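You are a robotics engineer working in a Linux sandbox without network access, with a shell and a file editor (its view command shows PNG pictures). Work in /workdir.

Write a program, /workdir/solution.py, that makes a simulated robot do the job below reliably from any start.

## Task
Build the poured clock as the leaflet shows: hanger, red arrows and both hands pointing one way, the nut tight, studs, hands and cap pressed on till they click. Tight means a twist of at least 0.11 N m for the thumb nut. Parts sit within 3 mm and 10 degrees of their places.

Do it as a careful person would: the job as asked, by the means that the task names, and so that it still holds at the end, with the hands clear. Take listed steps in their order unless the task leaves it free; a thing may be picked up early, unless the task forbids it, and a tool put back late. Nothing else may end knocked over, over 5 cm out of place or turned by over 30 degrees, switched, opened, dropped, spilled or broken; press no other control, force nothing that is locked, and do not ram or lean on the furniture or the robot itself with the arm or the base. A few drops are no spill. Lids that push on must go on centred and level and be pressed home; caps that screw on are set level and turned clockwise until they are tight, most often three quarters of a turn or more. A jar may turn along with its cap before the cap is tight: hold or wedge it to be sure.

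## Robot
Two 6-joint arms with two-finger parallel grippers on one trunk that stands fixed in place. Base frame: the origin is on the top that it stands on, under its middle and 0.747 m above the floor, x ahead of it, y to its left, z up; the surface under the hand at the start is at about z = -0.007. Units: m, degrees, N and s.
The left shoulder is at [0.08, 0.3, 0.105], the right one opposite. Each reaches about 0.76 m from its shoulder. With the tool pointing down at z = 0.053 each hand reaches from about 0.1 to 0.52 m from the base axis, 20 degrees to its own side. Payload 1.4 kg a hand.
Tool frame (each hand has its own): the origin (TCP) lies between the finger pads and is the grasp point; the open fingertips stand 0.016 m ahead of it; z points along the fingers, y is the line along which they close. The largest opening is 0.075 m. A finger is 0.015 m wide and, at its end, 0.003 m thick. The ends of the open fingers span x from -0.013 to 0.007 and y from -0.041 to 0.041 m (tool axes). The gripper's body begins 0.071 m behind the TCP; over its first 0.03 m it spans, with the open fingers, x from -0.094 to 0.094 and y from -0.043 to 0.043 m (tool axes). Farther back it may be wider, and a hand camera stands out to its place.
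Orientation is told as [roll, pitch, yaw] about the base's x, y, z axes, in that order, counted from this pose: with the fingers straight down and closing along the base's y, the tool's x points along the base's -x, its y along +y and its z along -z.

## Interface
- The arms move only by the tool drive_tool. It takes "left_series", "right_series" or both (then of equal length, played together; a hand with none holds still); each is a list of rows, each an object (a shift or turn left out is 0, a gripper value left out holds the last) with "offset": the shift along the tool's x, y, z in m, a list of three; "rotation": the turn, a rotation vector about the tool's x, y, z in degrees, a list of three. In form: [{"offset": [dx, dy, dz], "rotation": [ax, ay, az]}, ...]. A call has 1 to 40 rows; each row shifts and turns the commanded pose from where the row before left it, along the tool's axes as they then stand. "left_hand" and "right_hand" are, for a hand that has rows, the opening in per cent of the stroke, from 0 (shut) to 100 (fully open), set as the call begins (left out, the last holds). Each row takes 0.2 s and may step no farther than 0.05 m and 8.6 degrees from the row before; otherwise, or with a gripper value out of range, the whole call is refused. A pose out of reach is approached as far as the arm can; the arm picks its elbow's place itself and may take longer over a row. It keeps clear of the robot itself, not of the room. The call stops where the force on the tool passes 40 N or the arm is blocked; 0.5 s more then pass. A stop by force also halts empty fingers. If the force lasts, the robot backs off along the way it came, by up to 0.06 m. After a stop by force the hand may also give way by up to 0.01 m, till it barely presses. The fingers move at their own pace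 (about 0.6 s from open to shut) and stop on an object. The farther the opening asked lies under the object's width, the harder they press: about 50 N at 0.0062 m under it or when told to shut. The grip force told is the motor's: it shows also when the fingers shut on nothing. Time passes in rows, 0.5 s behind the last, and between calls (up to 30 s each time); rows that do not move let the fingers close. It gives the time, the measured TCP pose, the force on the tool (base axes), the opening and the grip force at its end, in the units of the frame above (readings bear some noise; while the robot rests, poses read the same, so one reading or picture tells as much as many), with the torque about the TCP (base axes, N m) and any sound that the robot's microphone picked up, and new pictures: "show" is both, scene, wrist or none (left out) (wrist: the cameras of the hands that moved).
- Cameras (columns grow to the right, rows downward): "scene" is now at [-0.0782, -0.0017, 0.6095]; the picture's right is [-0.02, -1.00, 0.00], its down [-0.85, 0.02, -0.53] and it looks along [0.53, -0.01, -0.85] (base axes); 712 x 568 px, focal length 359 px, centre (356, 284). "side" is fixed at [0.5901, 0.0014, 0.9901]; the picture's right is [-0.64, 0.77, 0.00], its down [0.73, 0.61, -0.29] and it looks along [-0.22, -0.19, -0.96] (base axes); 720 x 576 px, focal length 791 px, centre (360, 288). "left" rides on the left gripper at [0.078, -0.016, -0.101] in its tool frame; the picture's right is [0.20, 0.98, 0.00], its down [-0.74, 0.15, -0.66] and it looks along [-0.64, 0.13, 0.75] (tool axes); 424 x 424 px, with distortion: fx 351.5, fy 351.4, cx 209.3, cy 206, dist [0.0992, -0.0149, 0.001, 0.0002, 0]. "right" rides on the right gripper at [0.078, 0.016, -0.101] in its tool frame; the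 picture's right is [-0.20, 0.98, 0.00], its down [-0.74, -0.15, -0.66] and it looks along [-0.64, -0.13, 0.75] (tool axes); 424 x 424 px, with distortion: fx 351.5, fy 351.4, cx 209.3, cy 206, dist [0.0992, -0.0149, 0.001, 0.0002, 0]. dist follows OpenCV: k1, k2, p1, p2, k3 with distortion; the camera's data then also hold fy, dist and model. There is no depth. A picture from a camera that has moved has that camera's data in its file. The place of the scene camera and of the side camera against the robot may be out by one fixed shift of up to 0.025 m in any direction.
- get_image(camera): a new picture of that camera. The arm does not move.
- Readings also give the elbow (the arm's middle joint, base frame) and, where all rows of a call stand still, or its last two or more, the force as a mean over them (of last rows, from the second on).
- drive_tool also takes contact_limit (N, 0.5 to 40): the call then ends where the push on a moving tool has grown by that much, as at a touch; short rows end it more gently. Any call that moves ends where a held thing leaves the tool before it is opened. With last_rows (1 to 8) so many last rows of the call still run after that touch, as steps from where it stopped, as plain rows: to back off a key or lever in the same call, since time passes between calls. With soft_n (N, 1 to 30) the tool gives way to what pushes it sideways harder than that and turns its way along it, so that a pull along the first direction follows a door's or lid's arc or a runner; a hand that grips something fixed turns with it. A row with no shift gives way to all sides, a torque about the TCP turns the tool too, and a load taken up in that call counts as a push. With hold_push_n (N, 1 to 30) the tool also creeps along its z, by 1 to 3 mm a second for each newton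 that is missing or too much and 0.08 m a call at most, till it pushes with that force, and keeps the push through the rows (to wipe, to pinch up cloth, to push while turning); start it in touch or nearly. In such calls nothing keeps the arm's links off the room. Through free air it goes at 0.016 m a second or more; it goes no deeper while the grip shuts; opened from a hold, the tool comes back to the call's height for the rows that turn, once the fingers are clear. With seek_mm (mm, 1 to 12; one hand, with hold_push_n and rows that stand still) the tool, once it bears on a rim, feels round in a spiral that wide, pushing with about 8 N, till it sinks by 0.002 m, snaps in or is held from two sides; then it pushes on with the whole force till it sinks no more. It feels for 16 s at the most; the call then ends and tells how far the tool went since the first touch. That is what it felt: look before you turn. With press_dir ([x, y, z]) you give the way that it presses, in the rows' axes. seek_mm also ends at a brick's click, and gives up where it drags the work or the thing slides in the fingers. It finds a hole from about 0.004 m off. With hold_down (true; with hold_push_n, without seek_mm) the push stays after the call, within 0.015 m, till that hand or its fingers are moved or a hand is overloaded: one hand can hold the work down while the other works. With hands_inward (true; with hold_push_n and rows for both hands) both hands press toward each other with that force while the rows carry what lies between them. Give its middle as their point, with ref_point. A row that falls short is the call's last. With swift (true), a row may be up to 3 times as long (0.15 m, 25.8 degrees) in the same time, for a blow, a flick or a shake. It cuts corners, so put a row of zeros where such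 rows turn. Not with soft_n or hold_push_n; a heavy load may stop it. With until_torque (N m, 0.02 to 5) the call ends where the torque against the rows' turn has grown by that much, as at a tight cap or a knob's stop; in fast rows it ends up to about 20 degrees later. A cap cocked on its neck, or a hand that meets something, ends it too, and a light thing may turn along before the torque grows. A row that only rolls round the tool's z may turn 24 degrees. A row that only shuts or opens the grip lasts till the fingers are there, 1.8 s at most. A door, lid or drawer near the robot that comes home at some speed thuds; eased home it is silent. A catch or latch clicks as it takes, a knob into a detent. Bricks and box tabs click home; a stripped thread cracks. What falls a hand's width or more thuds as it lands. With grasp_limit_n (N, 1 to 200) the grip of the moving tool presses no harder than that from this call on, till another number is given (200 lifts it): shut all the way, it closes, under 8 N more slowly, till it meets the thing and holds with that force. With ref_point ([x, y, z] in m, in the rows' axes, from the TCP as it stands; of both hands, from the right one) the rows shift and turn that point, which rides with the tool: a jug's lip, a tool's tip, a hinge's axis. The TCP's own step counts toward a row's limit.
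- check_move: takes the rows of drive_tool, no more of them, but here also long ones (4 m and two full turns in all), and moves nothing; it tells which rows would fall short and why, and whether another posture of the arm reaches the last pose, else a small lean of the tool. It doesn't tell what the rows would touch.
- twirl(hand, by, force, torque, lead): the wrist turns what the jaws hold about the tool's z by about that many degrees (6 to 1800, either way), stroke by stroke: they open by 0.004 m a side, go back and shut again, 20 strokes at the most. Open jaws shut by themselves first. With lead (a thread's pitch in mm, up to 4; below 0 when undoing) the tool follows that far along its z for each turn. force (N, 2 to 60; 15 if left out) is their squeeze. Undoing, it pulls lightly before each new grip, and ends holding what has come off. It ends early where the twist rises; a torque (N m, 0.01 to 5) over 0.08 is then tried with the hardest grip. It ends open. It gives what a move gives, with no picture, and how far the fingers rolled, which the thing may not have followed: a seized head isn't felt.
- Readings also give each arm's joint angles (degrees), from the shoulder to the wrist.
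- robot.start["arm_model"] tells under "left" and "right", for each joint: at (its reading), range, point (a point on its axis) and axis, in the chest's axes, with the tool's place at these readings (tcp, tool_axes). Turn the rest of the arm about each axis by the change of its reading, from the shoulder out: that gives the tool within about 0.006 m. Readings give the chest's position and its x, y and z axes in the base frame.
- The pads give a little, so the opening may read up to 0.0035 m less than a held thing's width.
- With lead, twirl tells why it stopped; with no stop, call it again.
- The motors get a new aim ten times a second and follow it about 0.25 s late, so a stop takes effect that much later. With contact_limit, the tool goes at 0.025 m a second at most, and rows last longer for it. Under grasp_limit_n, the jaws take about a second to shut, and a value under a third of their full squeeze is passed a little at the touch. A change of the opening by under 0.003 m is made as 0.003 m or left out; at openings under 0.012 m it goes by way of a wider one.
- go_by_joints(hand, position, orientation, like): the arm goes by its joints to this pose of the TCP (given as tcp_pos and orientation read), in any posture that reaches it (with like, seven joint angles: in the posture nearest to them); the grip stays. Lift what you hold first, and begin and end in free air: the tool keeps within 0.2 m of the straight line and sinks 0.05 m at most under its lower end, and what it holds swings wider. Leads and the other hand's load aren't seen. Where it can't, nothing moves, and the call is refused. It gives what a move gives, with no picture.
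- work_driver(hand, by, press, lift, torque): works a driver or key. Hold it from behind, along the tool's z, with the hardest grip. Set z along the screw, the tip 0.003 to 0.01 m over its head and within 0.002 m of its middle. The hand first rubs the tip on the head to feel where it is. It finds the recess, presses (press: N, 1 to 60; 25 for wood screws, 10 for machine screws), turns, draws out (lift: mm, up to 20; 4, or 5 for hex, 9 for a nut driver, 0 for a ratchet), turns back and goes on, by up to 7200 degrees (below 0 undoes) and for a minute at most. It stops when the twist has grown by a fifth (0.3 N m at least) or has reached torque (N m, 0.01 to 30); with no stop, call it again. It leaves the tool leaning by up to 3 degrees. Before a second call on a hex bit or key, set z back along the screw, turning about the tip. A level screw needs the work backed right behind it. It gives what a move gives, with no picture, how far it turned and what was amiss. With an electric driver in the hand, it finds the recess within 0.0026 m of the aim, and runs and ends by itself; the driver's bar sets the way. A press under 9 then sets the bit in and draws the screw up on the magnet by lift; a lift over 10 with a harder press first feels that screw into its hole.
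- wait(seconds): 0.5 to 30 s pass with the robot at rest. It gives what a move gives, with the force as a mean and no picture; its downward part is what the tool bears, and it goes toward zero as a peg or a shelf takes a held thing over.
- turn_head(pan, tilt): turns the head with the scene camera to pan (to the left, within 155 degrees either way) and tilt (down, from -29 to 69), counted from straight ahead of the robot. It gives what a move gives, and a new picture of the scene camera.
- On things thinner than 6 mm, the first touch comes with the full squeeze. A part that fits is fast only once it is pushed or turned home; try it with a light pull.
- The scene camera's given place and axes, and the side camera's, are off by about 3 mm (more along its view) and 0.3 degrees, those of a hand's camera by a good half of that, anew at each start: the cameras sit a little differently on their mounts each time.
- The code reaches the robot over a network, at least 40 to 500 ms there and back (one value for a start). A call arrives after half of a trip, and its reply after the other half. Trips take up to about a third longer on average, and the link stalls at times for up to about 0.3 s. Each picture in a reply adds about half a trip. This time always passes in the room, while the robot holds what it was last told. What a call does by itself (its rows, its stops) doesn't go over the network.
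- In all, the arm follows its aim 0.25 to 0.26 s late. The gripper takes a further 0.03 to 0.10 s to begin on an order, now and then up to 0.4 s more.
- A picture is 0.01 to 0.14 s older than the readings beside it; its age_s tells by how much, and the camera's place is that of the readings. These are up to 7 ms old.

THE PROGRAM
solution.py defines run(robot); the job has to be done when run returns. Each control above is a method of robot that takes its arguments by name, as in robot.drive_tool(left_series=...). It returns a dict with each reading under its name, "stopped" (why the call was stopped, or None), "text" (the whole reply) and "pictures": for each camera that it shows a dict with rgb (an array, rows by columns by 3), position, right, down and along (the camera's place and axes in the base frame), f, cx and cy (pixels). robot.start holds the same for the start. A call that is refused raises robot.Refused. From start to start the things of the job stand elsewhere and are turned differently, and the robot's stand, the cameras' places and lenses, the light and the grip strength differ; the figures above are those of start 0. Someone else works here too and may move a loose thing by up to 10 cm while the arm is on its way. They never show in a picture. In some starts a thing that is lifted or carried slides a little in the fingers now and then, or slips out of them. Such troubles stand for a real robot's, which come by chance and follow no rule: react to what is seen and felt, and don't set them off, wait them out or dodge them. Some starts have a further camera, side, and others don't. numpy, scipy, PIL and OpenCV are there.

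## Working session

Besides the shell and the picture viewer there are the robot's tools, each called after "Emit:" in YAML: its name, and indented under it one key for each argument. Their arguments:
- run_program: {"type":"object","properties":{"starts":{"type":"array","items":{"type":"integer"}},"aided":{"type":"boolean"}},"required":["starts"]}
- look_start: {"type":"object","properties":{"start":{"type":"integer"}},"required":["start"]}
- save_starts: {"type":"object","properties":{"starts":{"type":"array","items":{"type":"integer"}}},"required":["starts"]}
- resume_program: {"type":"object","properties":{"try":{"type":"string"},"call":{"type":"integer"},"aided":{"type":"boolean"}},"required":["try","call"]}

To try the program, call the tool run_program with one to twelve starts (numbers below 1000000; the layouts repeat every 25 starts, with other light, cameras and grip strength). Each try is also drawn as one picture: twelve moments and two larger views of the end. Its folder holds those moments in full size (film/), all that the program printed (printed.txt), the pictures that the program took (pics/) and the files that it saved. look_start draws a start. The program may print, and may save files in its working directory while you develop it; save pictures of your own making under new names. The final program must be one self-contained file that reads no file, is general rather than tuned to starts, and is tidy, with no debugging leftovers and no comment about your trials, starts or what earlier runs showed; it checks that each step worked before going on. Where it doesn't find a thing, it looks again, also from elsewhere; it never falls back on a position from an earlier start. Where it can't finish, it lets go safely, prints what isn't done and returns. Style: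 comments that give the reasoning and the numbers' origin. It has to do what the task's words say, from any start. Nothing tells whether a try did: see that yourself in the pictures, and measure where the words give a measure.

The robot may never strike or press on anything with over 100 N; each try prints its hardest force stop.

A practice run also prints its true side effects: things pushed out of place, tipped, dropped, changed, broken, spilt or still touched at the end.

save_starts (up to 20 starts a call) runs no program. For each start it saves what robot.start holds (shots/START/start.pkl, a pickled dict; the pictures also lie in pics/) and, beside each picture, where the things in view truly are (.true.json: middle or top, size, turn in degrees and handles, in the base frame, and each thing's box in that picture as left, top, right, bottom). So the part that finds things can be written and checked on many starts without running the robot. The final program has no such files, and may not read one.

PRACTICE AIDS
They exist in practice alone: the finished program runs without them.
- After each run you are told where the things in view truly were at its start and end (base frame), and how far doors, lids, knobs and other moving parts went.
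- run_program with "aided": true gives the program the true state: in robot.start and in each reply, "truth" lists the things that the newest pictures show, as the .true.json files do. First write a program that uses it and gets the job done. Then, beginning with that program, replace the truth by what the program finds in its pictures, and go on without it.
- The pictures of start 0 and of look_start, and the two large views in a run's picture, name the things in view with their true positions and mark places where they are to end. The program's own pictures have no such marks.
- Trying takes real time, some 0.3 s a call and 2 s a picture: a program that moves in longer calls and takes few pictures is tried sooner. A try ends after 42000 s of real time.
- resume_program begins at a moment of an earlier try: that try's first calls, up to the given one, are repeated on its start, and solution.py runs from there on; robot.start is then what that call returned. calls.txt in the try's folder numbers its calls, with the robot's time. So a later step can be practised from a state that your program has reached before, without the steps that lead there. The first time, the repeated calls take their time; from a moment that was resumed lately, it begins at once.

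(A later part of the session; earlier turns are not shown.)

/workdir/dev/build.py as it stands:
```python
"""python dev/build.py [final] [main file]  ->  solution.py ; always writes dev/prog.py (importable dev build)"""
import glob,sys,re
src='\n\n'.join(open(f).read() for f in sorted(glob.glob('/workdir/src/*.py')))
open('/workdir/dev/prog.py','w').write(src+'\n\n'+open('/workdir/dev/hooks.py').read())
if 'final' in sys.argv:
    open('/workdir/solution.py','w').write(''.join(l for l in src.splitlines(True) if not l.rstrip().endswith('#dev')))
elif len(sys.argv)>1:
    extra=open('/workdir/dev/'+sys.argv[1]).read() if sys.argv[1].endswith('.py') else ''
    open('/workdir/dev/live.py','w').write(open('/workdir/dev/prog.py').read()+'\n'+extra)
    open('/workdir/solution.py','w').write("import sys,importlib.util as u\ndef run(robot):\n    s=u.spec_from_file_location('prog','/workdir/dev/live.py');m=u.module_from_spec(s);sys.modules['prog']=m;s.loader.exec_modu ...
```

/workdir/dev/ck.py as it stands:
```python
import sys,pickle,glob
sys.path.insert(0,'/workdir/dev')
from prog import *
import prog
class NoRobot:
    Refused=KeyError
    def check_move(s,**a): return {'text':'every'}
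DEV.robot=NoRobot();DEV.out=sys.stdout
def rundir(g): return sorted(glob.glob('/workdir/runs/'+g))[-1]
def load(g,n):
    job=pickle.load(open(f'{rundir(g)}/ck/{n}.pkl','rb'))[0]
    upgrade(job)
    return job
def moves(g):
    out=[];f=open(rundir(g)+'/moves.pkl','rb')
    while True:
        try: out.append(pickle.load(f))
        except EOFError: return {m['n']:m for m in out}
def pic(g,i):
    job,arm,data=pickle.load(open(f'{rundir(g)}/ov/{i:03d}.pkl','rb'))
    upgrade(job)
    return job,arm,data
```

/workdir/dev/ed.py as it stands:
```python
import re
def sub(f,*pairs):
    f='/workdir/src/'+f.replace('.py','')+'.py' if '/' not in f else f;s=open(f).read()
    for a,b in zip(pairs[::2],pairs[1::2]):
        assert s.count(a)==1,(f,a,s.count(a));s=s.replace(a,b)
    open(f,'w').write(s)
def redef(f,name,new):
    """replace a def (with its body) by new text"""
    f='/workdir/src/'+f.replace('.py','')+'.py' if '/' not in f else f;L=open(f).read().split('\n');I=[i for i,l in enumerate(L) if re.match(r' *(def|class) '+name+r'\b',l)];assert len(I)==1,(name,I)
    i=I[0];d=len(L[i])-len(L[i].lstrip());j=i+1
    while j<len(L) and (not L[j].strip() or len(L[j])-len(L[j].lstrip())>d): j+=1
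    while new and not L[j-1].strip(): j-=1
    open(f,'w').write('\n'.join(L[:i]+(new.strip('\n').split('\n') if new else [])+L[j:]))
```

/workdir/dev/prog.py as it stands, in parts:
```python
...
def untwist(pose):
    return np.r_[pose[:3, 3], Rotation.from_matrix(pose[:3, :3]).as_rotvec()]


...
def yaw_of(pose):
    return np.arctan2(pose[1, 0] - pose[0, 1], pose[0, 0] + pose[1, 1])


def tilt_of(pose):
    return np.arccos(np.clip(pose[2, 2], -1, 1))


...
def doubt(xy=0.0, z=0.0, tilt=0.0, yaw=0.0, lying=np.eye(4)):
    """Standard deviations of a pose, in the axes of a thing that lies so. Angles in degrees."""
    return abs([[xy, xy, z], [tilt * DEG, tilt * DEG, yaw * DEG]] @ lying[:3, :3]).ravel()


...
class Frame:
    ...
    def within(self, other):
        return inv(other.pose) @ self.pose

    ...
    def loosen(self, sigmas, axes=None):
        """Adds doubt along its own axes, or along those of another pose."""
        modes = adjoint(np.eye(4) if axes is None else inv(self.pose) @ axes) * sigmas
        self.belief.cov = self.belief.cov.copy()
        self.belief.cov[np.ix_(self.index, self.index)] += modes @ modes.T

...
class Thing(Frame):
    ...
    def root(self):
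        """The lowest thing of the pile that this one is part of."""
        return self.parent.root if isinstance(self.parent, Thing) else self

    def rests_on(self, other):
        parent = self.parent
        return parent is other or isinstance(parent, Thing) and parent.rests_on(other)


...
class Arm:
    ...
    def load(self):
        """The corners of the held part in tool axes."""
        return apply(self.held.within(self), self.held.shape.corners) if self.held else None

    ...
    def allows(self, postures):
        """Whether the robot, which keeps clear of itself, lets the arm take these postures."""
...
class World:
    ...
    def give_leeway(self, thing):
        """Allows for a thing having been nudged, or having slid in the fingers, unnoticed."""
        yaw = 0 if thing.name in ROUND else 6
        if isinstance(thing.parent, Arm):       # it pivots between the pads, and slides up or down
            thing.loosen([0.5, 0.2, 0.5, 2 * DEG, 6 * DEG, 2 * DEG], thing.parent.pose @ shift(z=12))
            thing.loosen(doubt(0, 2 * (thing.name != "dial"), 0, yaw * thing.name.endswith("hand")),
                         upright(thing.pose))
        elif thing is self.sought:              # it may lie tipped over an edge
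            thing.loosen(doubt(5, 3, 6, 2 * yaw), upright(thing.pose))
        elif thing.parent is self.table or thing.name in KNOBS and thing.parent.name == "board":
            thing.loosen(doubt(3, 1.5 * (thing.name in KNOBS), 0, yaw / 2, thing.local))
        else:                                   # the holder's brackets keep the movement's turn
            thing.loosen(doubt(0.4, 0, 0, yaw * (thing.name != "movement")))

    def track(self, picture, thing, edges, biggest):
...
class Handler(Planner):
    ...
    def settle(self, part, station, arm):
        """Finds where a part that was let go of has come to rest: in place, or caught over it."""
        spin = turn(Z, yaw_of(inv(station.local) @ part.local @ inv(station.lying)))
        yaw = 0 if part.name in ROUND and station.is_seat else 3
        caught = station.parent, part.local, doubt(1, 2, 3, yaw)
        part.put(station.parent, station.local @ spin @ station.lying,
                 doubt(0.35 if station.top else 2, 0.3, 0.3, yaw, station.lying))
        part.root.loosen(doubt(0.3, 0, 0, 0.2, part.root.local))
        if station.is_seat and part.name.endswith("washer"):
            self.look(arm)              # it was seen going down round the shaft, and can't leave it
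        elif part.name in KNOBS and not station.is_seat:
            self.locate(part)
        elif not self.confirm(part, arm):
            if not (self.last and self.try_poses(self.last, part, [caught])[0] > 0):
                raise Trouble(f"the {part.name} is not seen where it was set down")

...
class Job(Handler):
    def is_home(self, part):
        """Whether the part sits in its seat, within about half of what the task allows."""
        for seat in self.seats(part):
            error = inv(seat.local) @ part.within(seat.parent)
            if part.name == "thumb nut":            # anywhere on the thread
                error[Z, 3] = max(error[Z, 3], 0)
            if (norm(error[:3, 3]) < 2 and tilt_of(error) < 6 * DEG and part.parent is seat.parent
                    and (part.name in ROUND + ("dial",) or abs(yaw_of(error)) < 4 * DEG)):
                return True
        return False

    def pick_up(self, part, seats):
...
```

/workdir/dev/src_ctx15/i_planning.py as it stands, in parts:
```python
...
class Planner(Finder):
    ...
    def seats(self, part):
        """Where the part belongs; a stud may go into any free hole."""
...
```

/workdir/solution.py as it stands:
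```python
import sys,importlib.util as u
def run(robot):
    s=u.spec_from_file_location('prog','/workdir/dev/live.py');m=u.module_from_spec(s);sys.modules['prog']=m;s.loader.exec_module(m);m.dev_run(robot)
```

View /workdir/v/a.png

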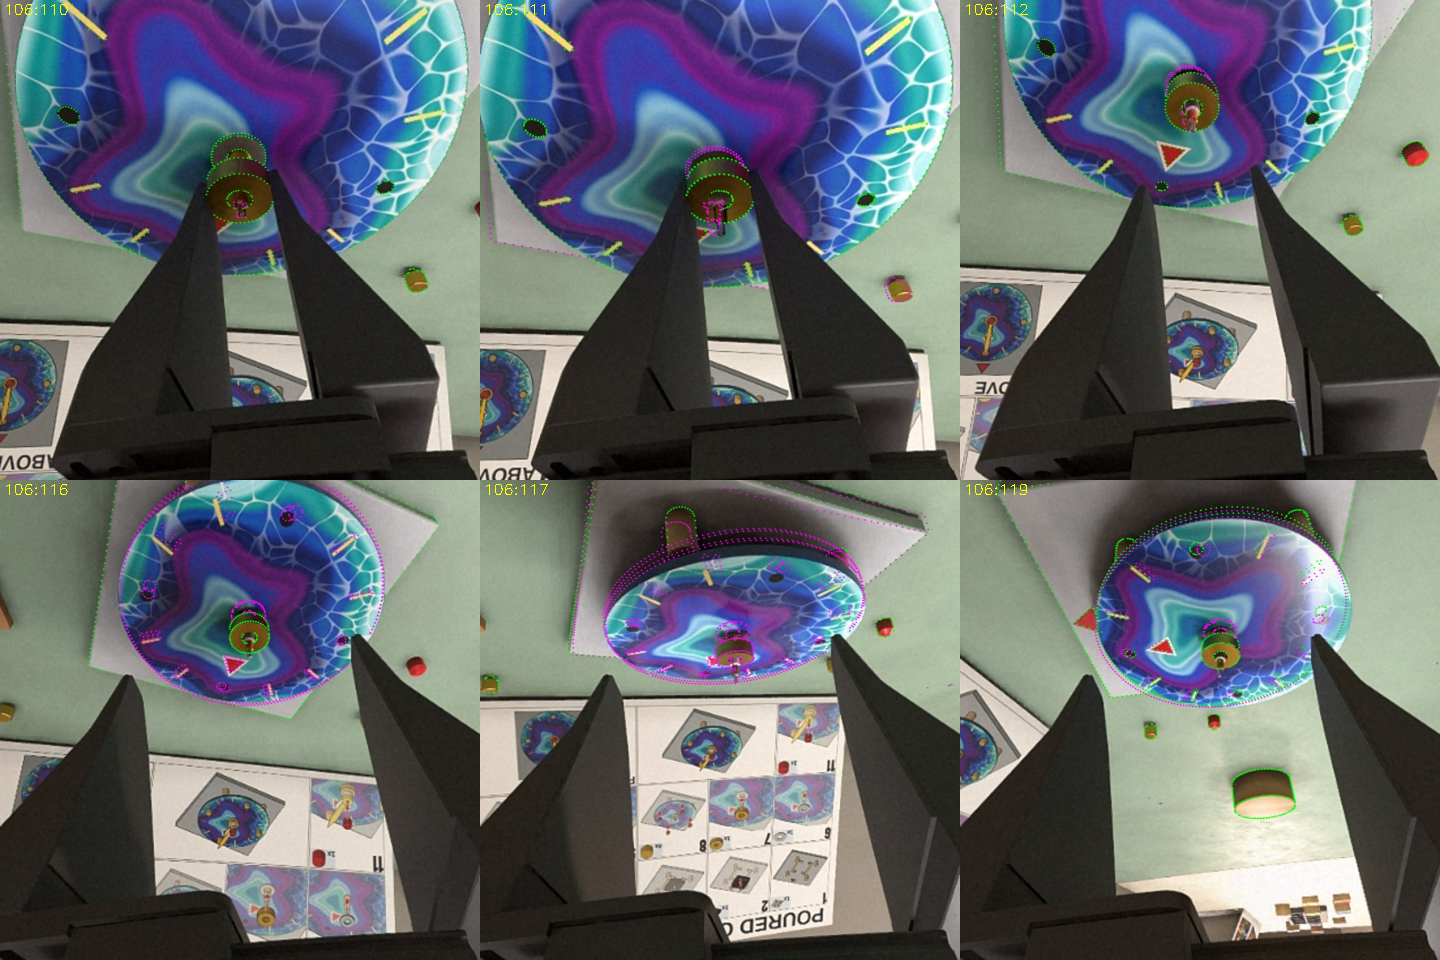

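```bash
cd /workdir/src; sed -n 95,261p b_shapes.py; sed -n 1,75p i_planning.py
```

```text
    def arrow(self, half_width, base, tip, z, weight):
        outline = np.array([[-half_width, base], [half_width, base], [0, tip]])
        return self.mark(outline, z).colour(RED, 0.3 * outline + 0.7 * outline.mean(0), z, weight)


# All sizes below were measured by fitting these shapes to close pictures of the kit.
# Each thing's origin is under its axis, and its arrow or tip points along +y.

def holder_shape():
    shape = Shape(4).prism(box(-85, 85, -75, 100), 0, 11.7).arrow(11.8, 80.4, 97.1, 12, 0.5)
    bracket = [(34.7, -34.7), (34.7, 34.7), (14.1, 34.7), (14.1, 28.8),
               (28.8, 28.8), (28.8, -28.8), (14.1, -28.8), (14.1, -34.7)]
    for sx in (-1, 1):
        shape.mark(np.multiply(bracket, [sx, 1]), 18.2)
        bars = [box(sx * 28.8, sx * 34.7, -34.7, 34.7)]
        for sy in (-1, 1):
            shape.prism(circle(13.7, sx * 46.1, sy * 46.1), 12, 33)
            bars.append(box(sx * 14.1, sx * 28.8, sy * 28.8, sy * 34.7))
        for bar in bars:
            shape.solid(np.r_[at_height(bar, 12), at_height(bar, 18.2)])
    plate = np.r_[grid((-73, 73), (-63, -25, 12, 50, 88)), grid((-30, 30), (-63, 88)), [[0, 62]]]
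    around = np.r_[grid((-99, 99), (-55, 12, 80)), grid((-65, 0, 65), (-89, 114))]
    return shape.colour(GREY, plate, 12).colour(GREY, around, 12, -0.7)


def board_shape():
    shape = Shape(4).prism(box(-90, 90, -110, 110), 0, 7.6).prism(box(-80, 80, -42, -18), 8, 18)
    for y in (20, 50):
        shape.prism(box(-19.9, 79.7, y - 3.8, y + 3.8), 8, 17.7)
    for x in (-60, -20, 20, 60):
        shape.mark(circle(6.6, x, -30, 16), 18)
    for name in ("hanger", "rubber washer", "steel washer", "thumb nut"):
        for diameter, top in ((12, 17.7), (6, 24.5)):           # a pedestal and its peg
            outline = circle(diameter, *ON_BOARD[name][:2], 8)
            shape.solid(np.r_[at_height(outline, 8), at_height(outline, top)])
    wood = np.r_[grid((-80, 80), (-100, -60, 0, 60, 100)), grid((-30, 25), (-55, 0, 100))]
    around = np.r_[grid((-104, 104), (-90, 0, 90)), grid((-70, 0, 70), (-124, 124))]
    return shape.colour(WOOD, wood, 8).colour(WOOD, around, 8, -0.7)


def dial_shape():
    shape = Shape(3).prism(circle(150, corners=96), 0, 5).mark(circle(8.6), 5)
    for hour in range(12):
        outline = box(-1.2, 1.2, 56.9, 69.2) if hour % 3 else circle(6.5, 0, 60, 24)
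        shape.mark(outline @ turn(Z, hour * 30 * DEG)[:2, :2], 5)
    shape.colour(BLUE, np.r_[circle(125, corners=12), circle(40, corners=5)], 5)
    shape.colour(BLUE, circle(178, corners=12), 5, -0.7).colour(BLUE, [0, 37.5], 5, -0.3)
    return shape.arrow(6.1, 33.1, 46, 5, 0.5)


def movement_shape():
    def square(inset):                  # 56 mm wide; chamfers stand in for its rounded edges
        corners = circle(2 * (2.75 - inset), corners=8)
        return corners + 25.25 * np.sign(corners)

    shape = Shape(2).loft([(square(inset), z, False)
                           for inset, z in ((1.8, 0), (0, 1.8), (0, 15.3), (1.8, 17.1))])
    for (_, z0), (diameter, z1) in zip([(0, 17.2)] + SHAFT, SHAFT):
        shape.prism(circle(diameter, corners=16), z0, z1, False)
    shape.colour(DARK, np.r_[grid((-20, 20), (-20, 0, 20)), [[0, -20]]], 17.1)
    shape.colour(GOLD, [0, 0], 25, 0.01)
    return shape.colour(DARK, circle(104, corners=10), 10, -1).arrow(7.4, 16, 26.5, 17.2, 0.8)


def washer_shape(diameter, height, kind):
    shape = Shape(1).prism(circle(diameter, corners=48), 0, height, kind != DARK)
    shape.bore(8.6, height).colour(kind, circle(diameter / 2 + 4.3, corners=8), height)
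    return shape.colour(kind, circle(diameter + 12, corners=8), height / 2, -0.7)


def nut_shape():
    shape = Shape(1).prism(circle(22.5, corners=48), 0, 8).mark(circle(8.5), 8)
    return shape.colour(GOLD, circle(16, corners=8), 8).colour(GOLD, circle(40, corners=8), 4, -0.7)


def hanger_shape():
    shape = Shape(1.5).prism(box(-11, 11, -12, 46), 0, 1.2, False)
    shape.prism(box(-5.9, 5.9, 46, 60), 0, 1.2, False)
    shape.bore(8.6, 1.2).bore(5.3, 1.2, 0, 53)
    shape.colour(GREY, grid((-7, 7), (-7, 10, 25, 40)), 1.2)
    return shape.colour(GREY, grid((-17, 17), (-7, 10, 25, 40)), 0, -0.7)


def hand_shape(hole, half_width, widest, length, kind):
    blade = [(3, 6), (half_width, widest), (0, length), (-half_width, widest), (-3, 6)]
    shape = Shape(1.5).prism(circle(15), 0, 6.5).mark(circle(hole, corners=24), 6.5)
    shape.prism(np.array(blade), 0, 1.3, False)
    along = np.linspace(12, 0.87 * length, 5)
    shape.colour(kind, grid([0], along), 1.3, 0.6).colour(kind, circle(10, corners=6), 6.5, 0.4)
    return shape.colour(kind, grid((-13, 13), along), 0, -0.7)


def knob_shape(profile, kind):
    """A stud or the cap: 12 mm wide and round."""
    top, shape = profile[-1][1], Shape(1).lathe(profile)
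    for depth in (2.5, 7):              # inside it, so as to be within its outline from any side
        shape.colour(kind, circle(7, corners=6), top - depth, 0.7)
    return shape.colour(kind, circle(30, corners=8), top - 5, -0.7)


def leaflet_shape():
    """An A3 sheet that leans back on its foot; the origin is under its front edge."""
    foot, top = box(-210, 210, 0, 136), box(-210, 210, 134, 136)
    shape = Shape(6).loft([(foot, 0, False), (top, 265, False)])
    shape.solid(np.r_[at_height(box(-210, 210, 0, 195), 0), at_height(foot, 3)])
    for part in (0.07, 0.36, 0.65, 0.94):
        y, z = [134 * part - 1], 265 * part
        shape.colour(PAPER, grid(np.linspace(-195, 195, 7), y), z, 0.25)
        shape.colour(PAPER, grid((-232, 232), y), z, -0.08)
    shape.colour(PAPER, grid((-150, 0, 150), [145]), 287, -0.2)
    return shape.colour(TABLE, grid(np.linspace(-195, 195, 7), [-14]), 0, 0.4)


def finger_outline(opening):
    """Lines of both fingers that their camera sees against the background, in tool axes."""
    lines = ([(6, 0, 13.8), (-3.2, 0, 13.8)],
             [(-4.23, 0, 13.8), (-20.4, 0.29, -4), (-36.4, 1.4, -22), (-51.55, 2.5, -38)],
             [(7, 2.92, 13), (7.1, 7.52, -13.2), (7.2, 20.7, -45)],
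             [(7, 0.4, 13.8), (7, 2.2, 13.8)])
    shape = Shape(1.5)
    for side, line in itertools.product((-1, 1), lines):
        points = np.add(line, [0, opening / 2, 0]) * [1, side, 1]
        for start, end in zip(points, points[1:]):
            shape.line(start, end, (1, 0, 0), (1, 0, 0))
    return shape


# The movement's shaft from the thread up to the pin: diameter and height of each step.
SHAFT = [(7.7, 33.5), (7.3, 39), (5.9, 45.4), (3.9, 52.2), (2.2, 57)]
# Where the parts lie on the parts board, 18 mm over its underside: x, y and turn.
ON_BOARD = {"hanger": (-60, 30, 0), "rubber washer": (-60, -85, 0),
            "steel washer": (-10, -85, 0), "thumb nut": (40, -85, 0),
            "hour hand": (5, 88, np.pi), "minute hand": (55, 88, np.pi)}
SHAPES = {
    "holder": holder_shape(), "board": board_shape(), "dial": dial_shape(),
    "movement": movement_shape(), "leaflet": leaflet_shape(), "hanger": hanger_shape(),
    "puck": Shape(3).prism(circle(76, corners=64), 0, 35).colour(WOOD, circle(50, corners=8), 35),
    "rubber washer": washer_shape(24, 3, DARK), "steel washer": washer_shape(20, 1.6, GREY),
    "thumb nut": nut_shape(),
    "hour hand": hand_shape(6, 6.4, 27.7, 40, GREY),
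    "minute hand": hand_shape(4.2, 4.4, 47.6, 68, GOLD),
    "stud": knob_shape([(12, 4.6), (12, 12.2), (11.1, 13.3), (9, 13.7)], GOLD)
    .lathe([(3.5, 0), (6, 1.8), (6, 4.6)]),
    "cap": knob_shape([(12, 0), (12, 9), (6, 12.2)], RED),
}
KNOBS = ("stud", "cap")
ROUND = KNOBS + ("rubber washer", "steel washer", "thumb nut")
PRESSED = KNOBS + ("hour hand", "minute hand")
# The leaflet's steps in their order. For each part: the height of its seat on what takes it
# (the nut's is the top of the thread), the height over that below which it has passed every
# edge on which it can catch, and the height at which the hand aims.
SEATS = {"movement": (12, 2.5, -2), "hanger": (17.1, 9, 4.5), "rubber washer": (18.3, 11, 5),
         "dial": (21.2, 15, 12.5), "steel washer": (26.2, 7, 4), "thumb nut": (33.5, 2.8, -2),
         "stud": (0.4, 2.4, -3), "hour hand": (39, 4, -2), "minute hand": (45.4, 4.2, -2),
         "cap": (52.2, 2.5, -3)}
HOLES = turn(Z, np.arange(4) * np.pi / 2) @ shift(y=60)     # for the studs, in the dial
NUT_DOWN = 27.7                         # the nut's height on the movement when it is tight


def resting_poses(thing):
    """How a thing can rest on a level face: upright, and a knob also on its side or head."""
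    if thing.name not in KNOBS:
        return [np.eye(4)]
    height = thing.shape.corners[:, Z].max()
    return [np.eye(4), shift(z=6) @ turn(Y, np.pi / 2) @ shift(z=-height / 2),
            shift(z=height) @ turn(Y, np.pi)]
# ------------------------------------------------------------------ choosing grips

# For each part: its width between the pads, and the height on it at which it is held.
HOLDS = {"movement": (56, 10.5), "hanger": (22, -1.2), "rubber washer": (24, -0.3),
         "dial": (5, 2.5), "steel washer": (20, -1), "thumb nut": (22.5, 3), "stud": (12, 11),
         "hour hand": (15, 4.8), "minute hand": (15, 4.8), "cap": (12, 6), "board": (24, 14.5)}
TURNS = turn(Z, np.arange(0, 360, 10) * DEG)
REGRASP = 4                             # the cost of setting a part down to take it anew
ASKEW = np.sin(11 * DEG)                # pads that slant more don't square a part up
FAR = 655                               # from an arm's axis, where the usual grips grow unsure
MOST_PULL = 42                          # the board may end 50 mm out of place
RIM_WAY = 38                            # the fingers come at the dial's rim from this far
RIM_DROP = 9.5                          # and this far over it, to keep the lower one off the table


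def gap_for(name):
    """The opening with which the fingers go round a part."""
    return HOLDS[name][0] + (27 if name == "dial" else 11)


def pinch(height, leans):
    """Tool poses that have a point of the z axis 3.5 mm inside the fingers' lowest corner."""
    point = np.zeros(np.shape(leans) + (6,))
    point[..., X], point[..., Z] = np.clip(1.5 + 3 * np.sin(2 * leans), -0.5, 4), FINGER[0, 0] - 3.5
    tools = leaning(0, leans) @ twist(-point)
    tools[..., Z, 3] += height + 2 * np.cos(leans)
    return tools


def grips(name):
    """Tool poses in a part's axes, and their costs when turned about its axis by TURNS."""
    if name == "dial":
        # It is wider than the stroke, so it is pinched at its rim with the hand on its side.
        # Skewed by over 20 degrees, it has its hole at the very edge of the camera's view.
        skews, sides = grid((-20, 0, 20, 30), (-1, 1)).T
        tools = (shift(-68, 0, 2.5) @ leaning(-skews * sides * DEG, np.pi / 2)
                 @ turn(Z, sides * np.pi / 2))
        return tools, np.outer(((skews - 4) / 25) ** 2 + 7 * (skews > 20), np.ones(len(TURNS)))
    tools = pinch(HOLDS[name][1], np.r_[-40:40:4, 40:66:2] * DEG)
    ways = np.zeros(len(TURNS))
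    if name in KNOBS:
        # One that has fallen over is taken and set down with the hand leaning opposite ways.
        # The fingertips' corners then have to stay within both its side and its end.
        leans = np.outer([-1, 1], np.r_[42:66:3, 70:125:10, 129:151:3, 165]).ravel() * DEG
        over = leaning(0, leans)
        corners = apply(over, np.array([[-4, 0, 16.5], [7, 0, 16.5]]))
        over[:, X, 3] = np.sign(leans) * (5.2 - abs(corners[..., X]).max(1))
        over[:, Z, 3] = np.where(abs(leans) < 95 * DEG, HOLDS[name][1] - 4.5 - corners[..., Z].min(1),
                                 SHAPES[name].corners[:, Z].max() - 1 - corners[..., Z].max(1))
        return np.r_[tools, over], np.repeat([0, 2], [len(tools), len(over)])[:, None] + ways
    if name == "movement":
        ways[np.arange(len(TURNS)) % 9 > 0] = np.inf
    elif name == "hanger":              # by its edges, beside the hole or clear of the movement
        ways[1:] = np.inf
        places = [shift(y=y) @ TURNS[way] for y in (4, 41) for way in (9, 27)]
        return (np.concatenate([place @ tools for place in places]),
                np.repeat([0, 0, 1.5, 1.5], len(tools))[:, None] + ways)
    elif name.endswith("hand"):         # one finger would stand over the blade
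        ways = 1.2 * (abs(TURNS[:, 0, 0]) > 0.6)
    return tools, np.tile(ways, (len(tools), 1))


def rim_tip(angle):
    return shift(-75) @ turn(Y, angle) @ shift(75, 0, RIM_DROP)


def attitudes(name, taking):
    """How a grip may be tipped against a part that lies free, with the costs."""
    if name == "dial":                  # so steep that the gripper's body clears the table
        return [(rim_tip(angle), (2 * angle) ** 4) for angle in DEG * np.arange(13, 36, 3)]
    options, middle = [(np.eye(4), 0)], HOLDS[name][1]
    if taking and middle < 3.5:         # off its pedestal, the fingers can't reach below it
        options.append((shift(z=3.5 - middle), 14 if middle < -0.5 else 6))
    if taking and name in PRESSED + ("thumb nut",):
        # Rolled, the hand reaches farther, but may have to take the part anew.
```

```bash
cd /workdir/runs; for f in 0[678]*/log.txt; do awk -v F=$f '/^== put thumb nut/{p=1;next} p&&/^plan thumb nut/{print F, $0; p=0} /stroke/{p=0}' $f; done | cut -c1-120 | head -30
```

```text
083_start106/log.txt plan thumb nut right lean 8 way 4 tip 0 cost 2.1 pick 1.0 1 stations
```

```bash
cd /workdir/dev; ./E <<'X'
from ed import *
sub('k_job','''        """Whether the part sits in its seat, within about half of what the task allows."""
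        for seat in self.seats(part):
            error = inv(seat.local) @ part.within(seat.parent)
            if part.name == "thumb nut":            # anywhere on the thread
                error[Z, 3] = max(error[Z, 3], 0)
            if (norm(error[:3, 3]) < 2 and tilt_of(error) < 6 * DEG and part.parent is seat.parent
                    and (part.name in ROUND + ("dial",) or abs(yaw_of(error)) < 4 * DEG)):
                return True
        return False
''','''        """Whether the part is down in its seat, which centres it, and is turned right within
        about half of what the task allows."""
        seat = self.seats(part)[0]
        error = inv(seat.local) @ part.within(seat.parent)
        if part.parent is not seat.parent or norm(error[:2, 3]) > 4:
            return False
        if part.name == "thumb nut":    # its thread may have caught, and the clock would rise with it
            return True
        return (abs(error[Z, 3]) < 2 and tilt_of(error) < 6 * DEG
                and (part.name in ROUND + ("dial",) or abs(yaw_of(error)) < 4 * DEG))
''')
sub('f_world','''        else:                                   # the holder's brackets keep the movement's turn
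            thing.loosen(doubt(0.4, 0, 0, yaw * (thing.name != "movement")))
''','''        elif thing.name == "dial":              # it takes the movement along, hidden under it
            thing.parent.loosen(doubt(0.4))
            thing.loosen(doubt(0.1, 0, 0, yaw))
        else:                                   # the holder's brackets keep the movement's turn
            thing.loosen(doubt(0.4, 0, 0, yaw * (thing.name != "movement")))
''')
sub('j_handling','''        part.root.loosen(doubt(0.3, 0, 0, 0.2, part.root.local))
        if station.is_seat and''','''        part.root.loosen(doubt(0.3, 0, 0, 0.2, part.root.local))
        if part.rests_on(movement := self.kit["movement"]):
            movement.loosen(doubt(0.5))             # it has 0.8 mm of play in the holder
        if station.is_seat and''')
X
grep -n -A22 "def seats" ../src/i_planning.py; grep -n "is_home" ../src/*.py; grep -n -A32 "def rests(" ../src/i_planning.py; cd ../runs/083_start104;  grep -n -B6 -A6 -m1 TROUBLE log.txt | cut -c1-210; grep "TRUE stud" log.txt | tail -8
```

```text
306:    def seats(self, part):
307-        """Where the part belongs; a stud may go into any free hole."""
308-        z, *heights = SEATS[part.name]
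309-        level = [(turn(Y, 10 * DEG * (part.name == "dial")), 0)]    # as tipped as its hole allows
310-        if part.name == "movement":
311-            seats = [Station(self.kit["holder"], shift(z=z), level, 6.2, *heights)]
312-        elif part.name == "stud":
313-            taken = [stud.local[:2, 3] for stud in self.studs if stud in self.done]
314-            seats = [Station(self.kit["dial"], hole, level, 4.6, *heights) for hole in raised(HOLES, z)
315-                     if all(norm(hole[:2, 3] - other) > 10 for other in taken)]
316-        else:
317-            # Screwing the nut down drags these two clockwise by a few degrees.
318-            ahead = turn(Z, {"hanger": 4, "dial": 3}.get(part.name, 0) * DEG)
319-            seats = [Station(self.kit["movement"], shift(z=z) @ ahead, level, SHAFT[-1][1] - z, *heights)]
320-        for seat in seats:
321-            seat.is_seat = True
322-            seat.onward[1:] = 0 if part.name in ROUND else np.inf
323-        return seats
../src/k_job.py:4:    def is_home(self, part):
../src/k_job.py:104:                if part.name in PRESSED or not self.is_home(part):
174:    def rests(self, part, seat):
175-        """Where the part can be set down on its way, to be taken with another grip or hand."""
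176-        tips = attitudes(part.name, False)
177-        if part.name == "dial":
178-            return [Station(self.table, raised(self.kit["puck"].within(self.table), 35), tips, 0, 3)]
179-        if part.name == "hanger":       # it can't be taken off the table, and won't lie on a post
180-            rest = Station(seat.parent, seat.local, tips, seat.top, seat.end, seat.aim)
181-            rest.barred[abs(TURNS[:, 0, :2]).max(1) < 0.9] = np.inf
182-            return [rest]
183-        if part.name.endswith("washer"):
184-            return [Station(self.kit["board"], shift(*ON_BOARD[part.name][:2], 18), tips, 7, 3, 0)]
185-        ways = resting_poses(part)[:1 if tilt_of(part.pose) < 0.7 and part.root.parent is self.table else 2]
186-        ways = [(ways[0], tips)] + [(lying, topples(lying)) for way in ways[1:]
187-                                    for lying in (way, way @ turn(Z, np.pi))]
188-        return [Station(self.table, shift(*spot), tips, lying=lying)
189-                for spot in self.free_spots(part) for lying, tips in ways]
190-
191-    def plan(self, part, seats, detour=False):
192-        """The stations on the part's way with their onward costs, by value iteration, and
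193-        the best first grip as its cost, its arm and its pose in the part's axes."""
194-        tools, own = grips(part.name)
195-        reliefs = [self.relief(arm, [part]) for arm in self.arms]
196-
197-        def costs(station):             # [arm, grip, heading, tip]
198-            return np.array([self.station_costs(arm, relief, part, station, tools)
199-                             for arm, relief in zip(self.arms, reliefs)])
200-
201-        def carried():                  # [arm, grip, way]
202-            return own + np.min([(table + station.onward).min(-1)
203-                                 for station, table in tables.items()], 0)
204-
205-        here = self.station_of(part)
206-        poses = TURNS[:, None] @ here.tips @ tools[:, None, None]
798-   p212:  dial(53 0.96 0.7 m1.1) stud(44 1.00 0.6 m0.7) move(44 0.70 0.5 m0.8) move(44 0.70 0.5 m0.5) thum(34 0.85 0.1 m1.4) thum(35 0.86 0.1 m0.9)
799-   TRUE stud [ 587. -152.   35.] z [28. 42.] yaw 88.0 tilt 0 | est [ 586.2 -151.4   35.4] yaw -13.7 tilt 0.2
800-== put stud call 559 real 1326s cpu 71s
801-plan hour hand right lean 50 way 22 tip 0 cost 5.4 pick 2.1 1 stations
802-  c560 r 13r at [ 695.4 -373.4   57. ] lag [3.2 1.1 1.5] F [-3.  0. -1.] op 33.7 {'right_hand': 45.333333333333336}  
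803-   p213:  minu(109 0.94 0.8 m0.9) hour!(92 0.54 0.0 m0.5) hour(89 0.91 0.0 m1.1) boar!(90 0.62 0.5 m1.1) boar(90 0.66 0.5 m0.5)
804:TROUBLE the hour hand is not seen where it should be
805-== trouble call 561 real 1329s cpu 72s
806-  c562 r 3r at [ 697.3 -371.9   59.4] lag [-0.1  1.  -0.4] F [-2.  0. -0.] op 45.5 {'right_hand': 60.93333333333333}  
807-  c563 r 11r at [ 698.  -372.4  121. ] lag [-0.8 -1.4 -2.4] F [ 6. -0.  2.] op 45.5   
808-  c564 r 11r at [ 473.8 -201.7  136. ] lag [-3.7  0.9  0.8] F [ 1. -0.  0.] op 74.4 {'right_hand': 100.0}  
809-   p214:  dial(323 0.92 0.9 m1.2) hold!(165 0.37 0.9 m0.8) boar(78 0.88 0.7 m0.8) thum(61 0.92 0.9 m0.8) hour(31 0.81 0.8 m1.7) hour(31 0.90 0.8 m1.1) stud(33 0.97 0.8 m1.1) stud(34 0.94 0.7 m0.4) minu!(28 
810-  c566 r 9r at [ 550.6 -407.   122.3] lag [ 1.5 -1.  -2.6] F [-1.  0. -0.] op 74.4 {'right_hand': 100.0}  
   TRUE stud [ 509. -529.   23.] z [16. 30.] yaw 19.0 tilt 1 | est [ 510.  -528.6   22.8] yaw 0.3 tilt 0.4
   TRUE stud [ 575. -237.   35.] z [28. 42.] yaw 55.0 tilt 0 | est [ 575.3 -235.8   34.9] yaw 37.2 tilt 0.1
   TRUE stud [ 732. -339.   19.] z [10. 27.] yaw 80.0 tilt 14 | est [ 733.  -335.8   18.1] yaw 0.5 tilt 15.4
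   TRUE stud [ 333. -327.    1.] z [-6.  8.] yaw 160.0 tilt 92 | est [ 331.8 -326.4    0.7] yaw 71.5 tilt 90.0
   TRUE stud [ 333. -327.    1.] z [-6.  8.] yaw 160.0 tilt 92 | est [ 331.8 -326.4    0.7] yaw 71.5 tilt 90.0
   TRUE stud [ 333. -327.    1.] z [-6.  8.] yaw 160.0 tilt 92 | est [ 332.2 -326.7    0.7] yaw 71.0 tilt 90.0
   TRUE stud [ 335. -328.   27.] z [19. 34.] yaw 160.0 tilt 92 | est [ 335.4 -327.1   26.6] yaw 70.6 tilt 89.3
   TRUE stud [ 587. -152.   35.] z [28. 42.] yaw 88.0 tilt 0 | est [ 586.2 -151.4   35.4] yaw -13.7 tilt 0.2
```

```bash
cd /workdir/dev; python build.py run; echo "083_start106 211" > resume.txt
```

```text
(no output)
```

Emit:
resume_program:
  try: "083_start106"
  call: 211
  aided: true

```text
start 106: the program ran to its end; ended at 1142 s after 411 calls; force stops 0; side effects: none; picture: runs/084_start106/film.png
truly, at the start (base frame, m): clock holder middle [0.374, -0.222, 0.008], turned -104.0 degrees; clock movement middle [0.147, -0.108, 0.02], turned -165.0 degrees; steel hanger middle [0.361, -0.406, 0.01], turned -86.0 degrees; rubber washer middle [0.222, -0.416, 0.011], turned -176.0 degrees; poured dial middle [0.411, 0.094, 0.029], turned -151.0 degrees; steel washer middle [0.226, -0.465, 0.01], turned -176.0 degrees; thumb nut middle [0.229, -0.515, 0.013], turned -176.0 degrees; hour stud middle [0.476, -0.092, -0.002], turned 31.0 degrees; hour stud middle [0.501, -0.398, -0.002], turned -65.0 degrees; hour stud middle [0.153, -0.184, -0.002], turned 38.0 degrees; hour stud middle [0.262, -0.468, 0.006], turned 173.0 degrees; hour hand middle [0.383, -0.469, 0.012], turned 94.0 degrees; minute hand middle [0.373, -0.52, 0.012], turned 94.0 degrees; red cap middle [0.415, -0.076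, -0.003], turned -137.0 degrees; parts board middle [0.311, -0.469, 0.004], turned -86.0 degrees
truly, at the end (base frame, m): clock holder middle [0.374, -0.222, 0.008], turned -104.0 degrees; clock movement middle [0.361, -0.219, 0.032], turned -104.0 degrees; steel hanger middle [0.385, -0.223, 0.021], turned -103.0 degrees; rubber washer middle [0.361, -0.219, 0.023], turned -128.0 degrees; poured dial middle [0.361, -0.219, 0.027], turned -107.0 degrees; steel washer middle [0.362, -0.218, 0.03], turned -117.0 degrees; thumb nut middle [0.361, -0.219, 0.035], turned -121.0 degrees; hour stud middle [0.344, -0.276, 0.031], turned -5.0 degrees; hour stud middle [0.419, -0.236, 0.032], turned -52.0 degrees; hour stud middle [0.304, -0.201, 0.031], turned 22.0 degrees; hour stud middle [0.379, -0.161, 0.031], turned -154.0 degrees; hour hand middle [0.377, -0.222, 0.045], turned -101.0 degrees; minute hand middle [0.391, -0.225, 0.052], turned -102.0 degrees; red cap middle [0.361, -0.219, 0.061], turned -150.0 degrees; parts board middle [0.311, -0.469, 0.004], turned -86.0 degrees; wooden puck middle [0.411, 0.094, 0.009], turned 169.0 degrees
The clock is built.
```

```bash
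cd /workdir/dev; ./E <<'X'
from ck import *
from prog import *
import re,glob,os
for n in sorted(int(os.path.basename(p)[:-4]) for p in glob.glob('/workdir/runs/084_start106/ck/*.pkl'))[::3]:
    j=load('084_start106',n);k=j.kit
    print(n,[(a[:4],(untwist(k[a].within(k[b]))*[1,1,1,57,57,57])[[0,1,2,5]].round(1)) for a,b in(('movement','holder'),('dial','movement'),('thumb nut','movement'))])
X
cat > t_drift.py <<'X'
from ck import *
from prog import *
import glob,os,sys
for r in sorted(glob.glob(f'/workdir/runs/{sys.argv[1]}_start*')):
    n=max(int(os.path.basename(p)[:-4]) for p in glob.glob(r+'/ck/*.pkl'));j=load(os.path.basename(r),n);k=j.kit
    print(os.path.basename(r),n,*[f"{a[:4]} {(untwist(k[a].within(k[b]))*[1,1,1,57,57,57])[[0,1,2,5][:m]].round(1)}" for a,b,m in(('movement','holder',4),('dial','movement',4),('thumb nut','movement',3),('cap','movement',3))])
X
./E t_drift.py 083; ./E t_drift.py 081
```

```text
211 [('move', array([ 0.8, -0.5, 12.2,  0.1])), ('dial', array([-313.4,  -26.1,   63.3,  -46.8])), ('thum', array([319.5, -57. ,   6.2,  17.9]))]
272 [('move', array([-0.3,  0.1, 12.2,  0.1])), ('dial', array([ 0.3, -0.6, 21.1,  1.1])), ('thum', array([321. , -57.2,   6.2,  18. ]))]
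425 [('move', array([-0.3,  0.4, 12.3,  0.1])), ('dial', array([-0.3,  0. , 21.2, -3.5])), ('thum', array([ 0. ,  0. , 28.1, 79.8]))]
474 [('move', array([ 0.4, -0.3, 12.3,  0.1])), ('dial', array([-0.2,  0.1, 21.3, -3.4])), ('thum', array([ 0. , -0. , 27.9, 79.8]))]
515 [('move', array([-0.6, -0.1, 12.3,  0.1])), ('dial', array([-0.2,  0.2, 21.3, -3.5])), ('thum', array([ 0. , -0. , 27.9, 79.8]))]
559 [('move', array([-0.4, -0.2, 12.3,  0.1])), ('dial', array([-0.2,  0.2, 21.3, -3.4])), ('thum', array([ 0. , -0. , 28. , 79.8]))]
596 [('move', array([-0.1,  0.2, 12.3,  0.1])), ('dial', array([-0.2,  0.2, 21.3, -3.4])), ('thum', array([ 0. , -0. , 28. , 79.8]))]
083_start100 649 move [-0.1 -0.5 12.2  0.2] dial [-0.1 -0.  21.3 -4.2] thum [ 0.2  0.4 27.8] cap [ 0.1  0.2 52.2]
083_start101 769 move [-0.2  0.1 12.2  0. ] dial [ 0.2  0.2 21.6 -0.6] thum [ 0.2 -0.1 28.2] cap [ 0.2 -0.  52.3]
083_start102 563 move [-0.2  0.2 12.2 -0.1] dial [ 0.4  0.  21.2 -3.3] thum [-0.4 -0.3 27.7] cap [-0.3 -0.3 52. ]
083_start103 640 move [-0.2  0.3 12.3 -0.1] dial [-0.7  0.4 21.4 -0.1] thum [ 0.1 -0.  27.9] cap [ 0.  -0.  52.2]
083_start104 683 move [ 0.8 -0.4 12.1 -0.1] dial [-0.   0.  21.3 -3.5] thum [-0.1  0.1 27.8] cap [-0.1 -0.1 52.2]
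083_start105 677 move [ 0.2 -0.4 12.3 -0.2] dial [ 0.3 -0.1 21.3 -2.7] thum [ 0.  -0.  27.8] cap [ 0.   0.  52.2]
083_start106 613 move [ 0.3 -0.5 12.1  0.1] dial [-1.6 -0.2 21.1  2.3] thum [-0.7  1.7 37.3] cap [ -40.8 -217.3  -21.4]
083_start108 666 move [ 0.   0.1 12.3  0.1] dial [-0.1 -0.5 21.3 -0.7] thum [-0.1 -0.1 27.8] cap [-0.1 -0.1 52.3]
083_start94 711 move [-0.6  0.4 12.2 -0.1] dial [-0.6 -0.3 21.3 -2.7] thum [ 0.  -0.  27.8] cap [-0.1 -0.  52.3]
083_start95 633 move [-0.2 -0.4 12.2 -0.2] dial [-0.3  0.  21.1 -0.1] thum [-0.   0.1 27.8] cap [-0.1  0.1 52.3]
083_start96 720 move [-0.1 -0.  12.3  0. ] dial [-0.6  0.8 21.5 -2.8] thum [ 0.   0.  27.8] cap [-0.1 -0.  52.3]
083_start98 913 move [-0.6  0.5 12.2 -0.1] dial [-0.2  0.6 21.5 -0. ] thum [-0.   0.1 27.9] cap [-0.5  0.2 52.4]
081_start72 635 move [ 0.3  0.3 12.2 -0.2] dial [-0.1 -0.  21.2 -3. ] thum [ 0.1  0.1 27.8] cap [-0.1 -0.  52.2]
081_start76 824 move [ 0.2  0.1 12.2 -0. ] dial [-0.8 -0.3 21.5  1.1] thum [-0.5 -0.5 28. ] cap [-0.3 -0.4 52.1]
081_start78 603 move [ 0.2  0.1 12.2 -0. ] dial [-0.9  0.4 21.4 -0. ] thum [ 0.  0. 28.] cap [-0.1  0.  52.2]
081_start80 656 move [-0.3  0.2 12.1 -0.3] dial [ 0.  -0.7 21.2 -2.2] thum [-0.1 -0.1 27.7] cap [-0.1 -0.1 52.2]
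081_start81 576 move [-0.5 -0.2 12.2  0.1] dial [-0.5  0.5 21.2  0.9] thum [ 0.1 -0.1 27.7] cap [-0.  -0.2 52.1]
081_start82 696 move [-0.2  0.3 12.2  0.2] dial [ 0.5  0.8 21.3 -3.2] thum [-0.1 -0.  27.8] cap [-0.   0.1 52.3]
081_start83 555 move [-0.4  0.2 12.2  0. ] dial [-0.2 -0.4 21.4 -0.2] thum [-0.1  0.1 27.9] cap [-0.1  0.1 52.3]
081_start85 614 move [-0.5 -0.1 12.1  0. ] dial [ 0.7  0.4 21.3 -2.3] thum [ 0.  -0.  27.7] cap [-0.   0.  52.2]
081_start86 820 move [ 0.4 -0.  12.1  0. ] dial [-0.2  0.5 21.3 -2.7] thum [ 0.   0.  27.8] cap [ 122.9 -374.   -12.9]
081_start87 782 move [-0.5 -0.2 12.2 -0.2] dial [ 0.6  0.5 21.2 -3.7] thum [ 0.  -0.  27.7] cap [ 0.1  0.  52.2]
081_start88 648 move [-0.2 -0.5 12.   0.2] dial [ 0.5  0.1 21.4 -3.9] thum [-0.   0.1 27.9] cap [-0.1 -0.1 52.3]
081_start93 762 move [-0.6 -0.5 12.1 -0.2] dial [ 0.2 -0.2 21.3 -1.4] thum [ 0.   0.1 27.8] cap [ 0.  -0.2 52.3]
```

```bash
cd /workdir/src; grep -n -v "#dev" *.py | awk -F: '{l=$0; sub(/^[^:]*:[^:]*:/,"",l); if(length(l)>100) print $1":"$2":"l}'
```

```text
d_vision.py:82:        return (flat * (1 + k1 * r2 + k2 * r2 ** 2 + skew) + r2 * [p2, p1]) * self.focal + self.centre
d_vision.py:152:        return offset, np.minimum(contrast[best], 1) * peak[best] * (self.along_edge(found, normals, 0) >= 0)
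d_vision.py:281:        offsets, strength = (picture.tint_edges(thing.name, pixels, normals, reach) if outline.by_tint
e_arm.py:46:    return np.r_[at_height(grid(np.linspace(-72, 7, 5), (-opening / 2 - 25, opening / 2 + 25)), -60),
e_arm.py:50:                 np.concatenate([at_height(circle(62, -44, 0, 8), z) for z in (-115, -142, -169, -195)]),
e_arm.py:107:        stretched = np.interp(joints[2] / DEG, (22, 32), (3, 1))    # the model holds less well there
e_arm.py:119:            torque[..., k] = (np.cross(lever, [0, 0, -9.81]) * links[k][..., :3, LINKS[k][1]]).sum(-1)
e_arm.py:174:            leans = np.pad(0.5 * DEG * beyond * axes / norm(axes, axis=1, keepdims=True), [(0, 0), (3, 0)])
e_arm.py:229:            step /= max(1, norm(step[:3]) / 49, norm(step[3:]) / (8.5 * DEG))   # the next row catches up
f_world.py:98:            thing.loosen([0.5, 0.2, 0.5, 2 * DEG, 6 * DEG, 2 * DEG], thing.parent.pose @ shift(z=12))
f_world.py:202:        choices = [(self.table, inv(floor) @ pose, sigmas) for pose in self.guesses(picture, thing, z)]
g_motion.py:87:            parts += [(circle(120, 45, y, 8), 700), (circle(136, *arm.axis, 16), 200)] * (arm is resting)
g_motion.py:121:        room[(abs(xs[:, None] - 110) < 220) & (abs(abs(ys) - ARM_Y) < 70)] = 99     # the parked arms
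g_motion.py:122:        self.walls.heights = np.float32([np.where(room < margin, 2000, -np.inf) for margin in (12, 15, 35)])
g_motion.py:134:            rows = np.r_[0, np.cumsum(np.maximum(norm(np.diff(tools[:, :3, 3], axis=0), axis=1) / 36,
g_motion.py:139:        allowed = ((crowding, way, rows) for crowding, way, rows in offers if crowding < 1.2 * BLOCKED
g_motion.py:140:                   and arm.allows(way[np.searchsorted(rows, np.linspace(min(0.5, rows[-1]), rows[-1], 30))]))
h_search.py:15:        self.specks = []                # places where a small part may be: odds against, name, point
h_search.py:41:            seen = self.observe(self.head_picture(5 * round(pan / 5), min(5 * round(tilt / 5), 65)), BIG[:3])
h_search.py:60:                sure |= {other for other in big if other in seen and self.read_arrow(self.last, other)}
h_search.py:98:        views += [(thing.middle * (1 + 60 / norm(thing.middle)), 250, 20)       # hidden from the head
h_search.py:101:            views += [([*arm.axis + reach * turn(Z, arm.side * angle * DEG)[:2, X], 0], 400, 30, 0, [arm])
h_search.py:145:            (other.shape.spots[:, 3] == thing.shape.spots[0, 3]) & (other.shape.spots[:, 4] > 0), :3])
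h_search.py:165:                        and (size > 0.35 or self.support(point, thing)[0] is not self.kit["dial"])):   # its pattern
h_search.py:228:            place = upright(inv(parent.pose) @ shift(*self.last.on_level(pixel, z + middle[Z])[0, :2], z))
h_search.py:230:            sigmas = doubt(np.ptp(thing.shape.corners[:, Y]) / 7, 0.15, 0.3, 0 if any_way else 15, lying)
h_search.py:234:            if norm((parent.pose @ hole)[:2, 3] - point[:2]) < 9:       # or cocked, with its pin in a hole
h_search.py:235:                choices += [(parent, hole @ way @ shift(-2.4, 0, 4.3) @ turn(Y, 32 * DEG), doubt(1, 1, 7))
h_search.py:238:        if thing.name in KNOBS:         # seen end on, a lying one looks like one that stands, as most do
h_search.py:239:            favours += [np.interp(local[Z, Z], (-1, -0.9, 0.9, 1), (0.08, 0, 0, 0.12)) for _, local, _ in choices]
h_search.py:249:            if thing.name in BIG + ("puck",) and thing is not without and thing.rests_on(self.table):
i_planning.py:48:        over[:, Z, 3] = np.where(abs(leans) < 95 * DEG, HOLDS[name][1] - 4.5 - corners[..., Z].min(1),
i_planning.py:178:            return [Station(self.table, raised(self.kit["puck"].within(self.table), 35), tips, 0, 3)]
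i_planning.py:185:        ways = resting_poses(part)[:1 if tilt_of(part.pose) < 0.7 and part.root.parent is self.table else 2]
i_planning.py:231:            around = [shift(*step) for step in circle(12 if tries < 20 else 4, corners=4)] + [shift(z=11)]
i_planning.py:314:            seats = [Station(self.kit["dial"], hole, level, 4.6, *heights) for hole in raised(HOLES, z)
i_planning.py:319:            seats = [Station(self.kit["movement"], shift(z=z) @ ahead, level, SHAFT[-1][1] - z, *heights)]
j_handling.py:36:                    or thing.name in KNOBS and thing.parent in seen and self.last.cover(thing) > 30):
j_handling.py:77:            # Any higher, and the upper finger would miss; by a knob the lower one rides on the table.
j_handling.py:134:        dial.put(arm, inv(grip) @ ahead @ rim_tip(np.arccos(normal[Z])) @ inv(ahead), doubt(3, 0.7, 1, 2.5))
j_handling.py:139:        arm.move(half @ half @ start, 10, opening=0, grasp_limit_n=200)     # before it can slide off
j_handling.py:171:            ways = [sight, -sight] if norm(off[:2]) < 0.8 else [-off, off] if norm(off[:2]) < 2 else [-off]
j_handling.py:178:            sunk = part.name == "stud" and ledge > max(target + 5, off[Z] + 2.3)    # past its one edge
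j_handling.py:186:                part.hand_over(arm, inv(part.pose) @ shift(*miss * sight[Z] * sight / (sight @ sight)) @ part.pose)
j_handling.py:238:        arm.push(part.pose[:3, 3], force * ahead - [0, 0, 4], tipped * tip * across + twisted * [0, 0, DEG])
j_handling.py:270:        self.travel(arm, self.above(arm, raised(place(), station.top + 6) @ inv(part.within(arm)), 14))
j_handling.py:302:        arm.move(shift(*-RIM_WAY * arm.pose[:2, Z] / norm(arm.pose[:2, Z]), -1) @ arm.pose, 6, free=False)
j_handling.py:408:                way = np.concatenate([between(*ends, turn_step=4.5 * DEG) for ends in zip(way, way[1:])])
k_job.py:11:        if part.name == "thumb nut":    # its thread may have caught, and the clock would rise with it
k_job.py:22:        if awkward and part.parent is self.kit["board"] and not self.pulled and (pull := self.plan_pull(part)):
k_job.py:84:                        if abs(arm.pose[Z, Y]) > 0.7 and norm(self.kit["dial"].middle - arm.pose[:3, 3]) < 100:
```

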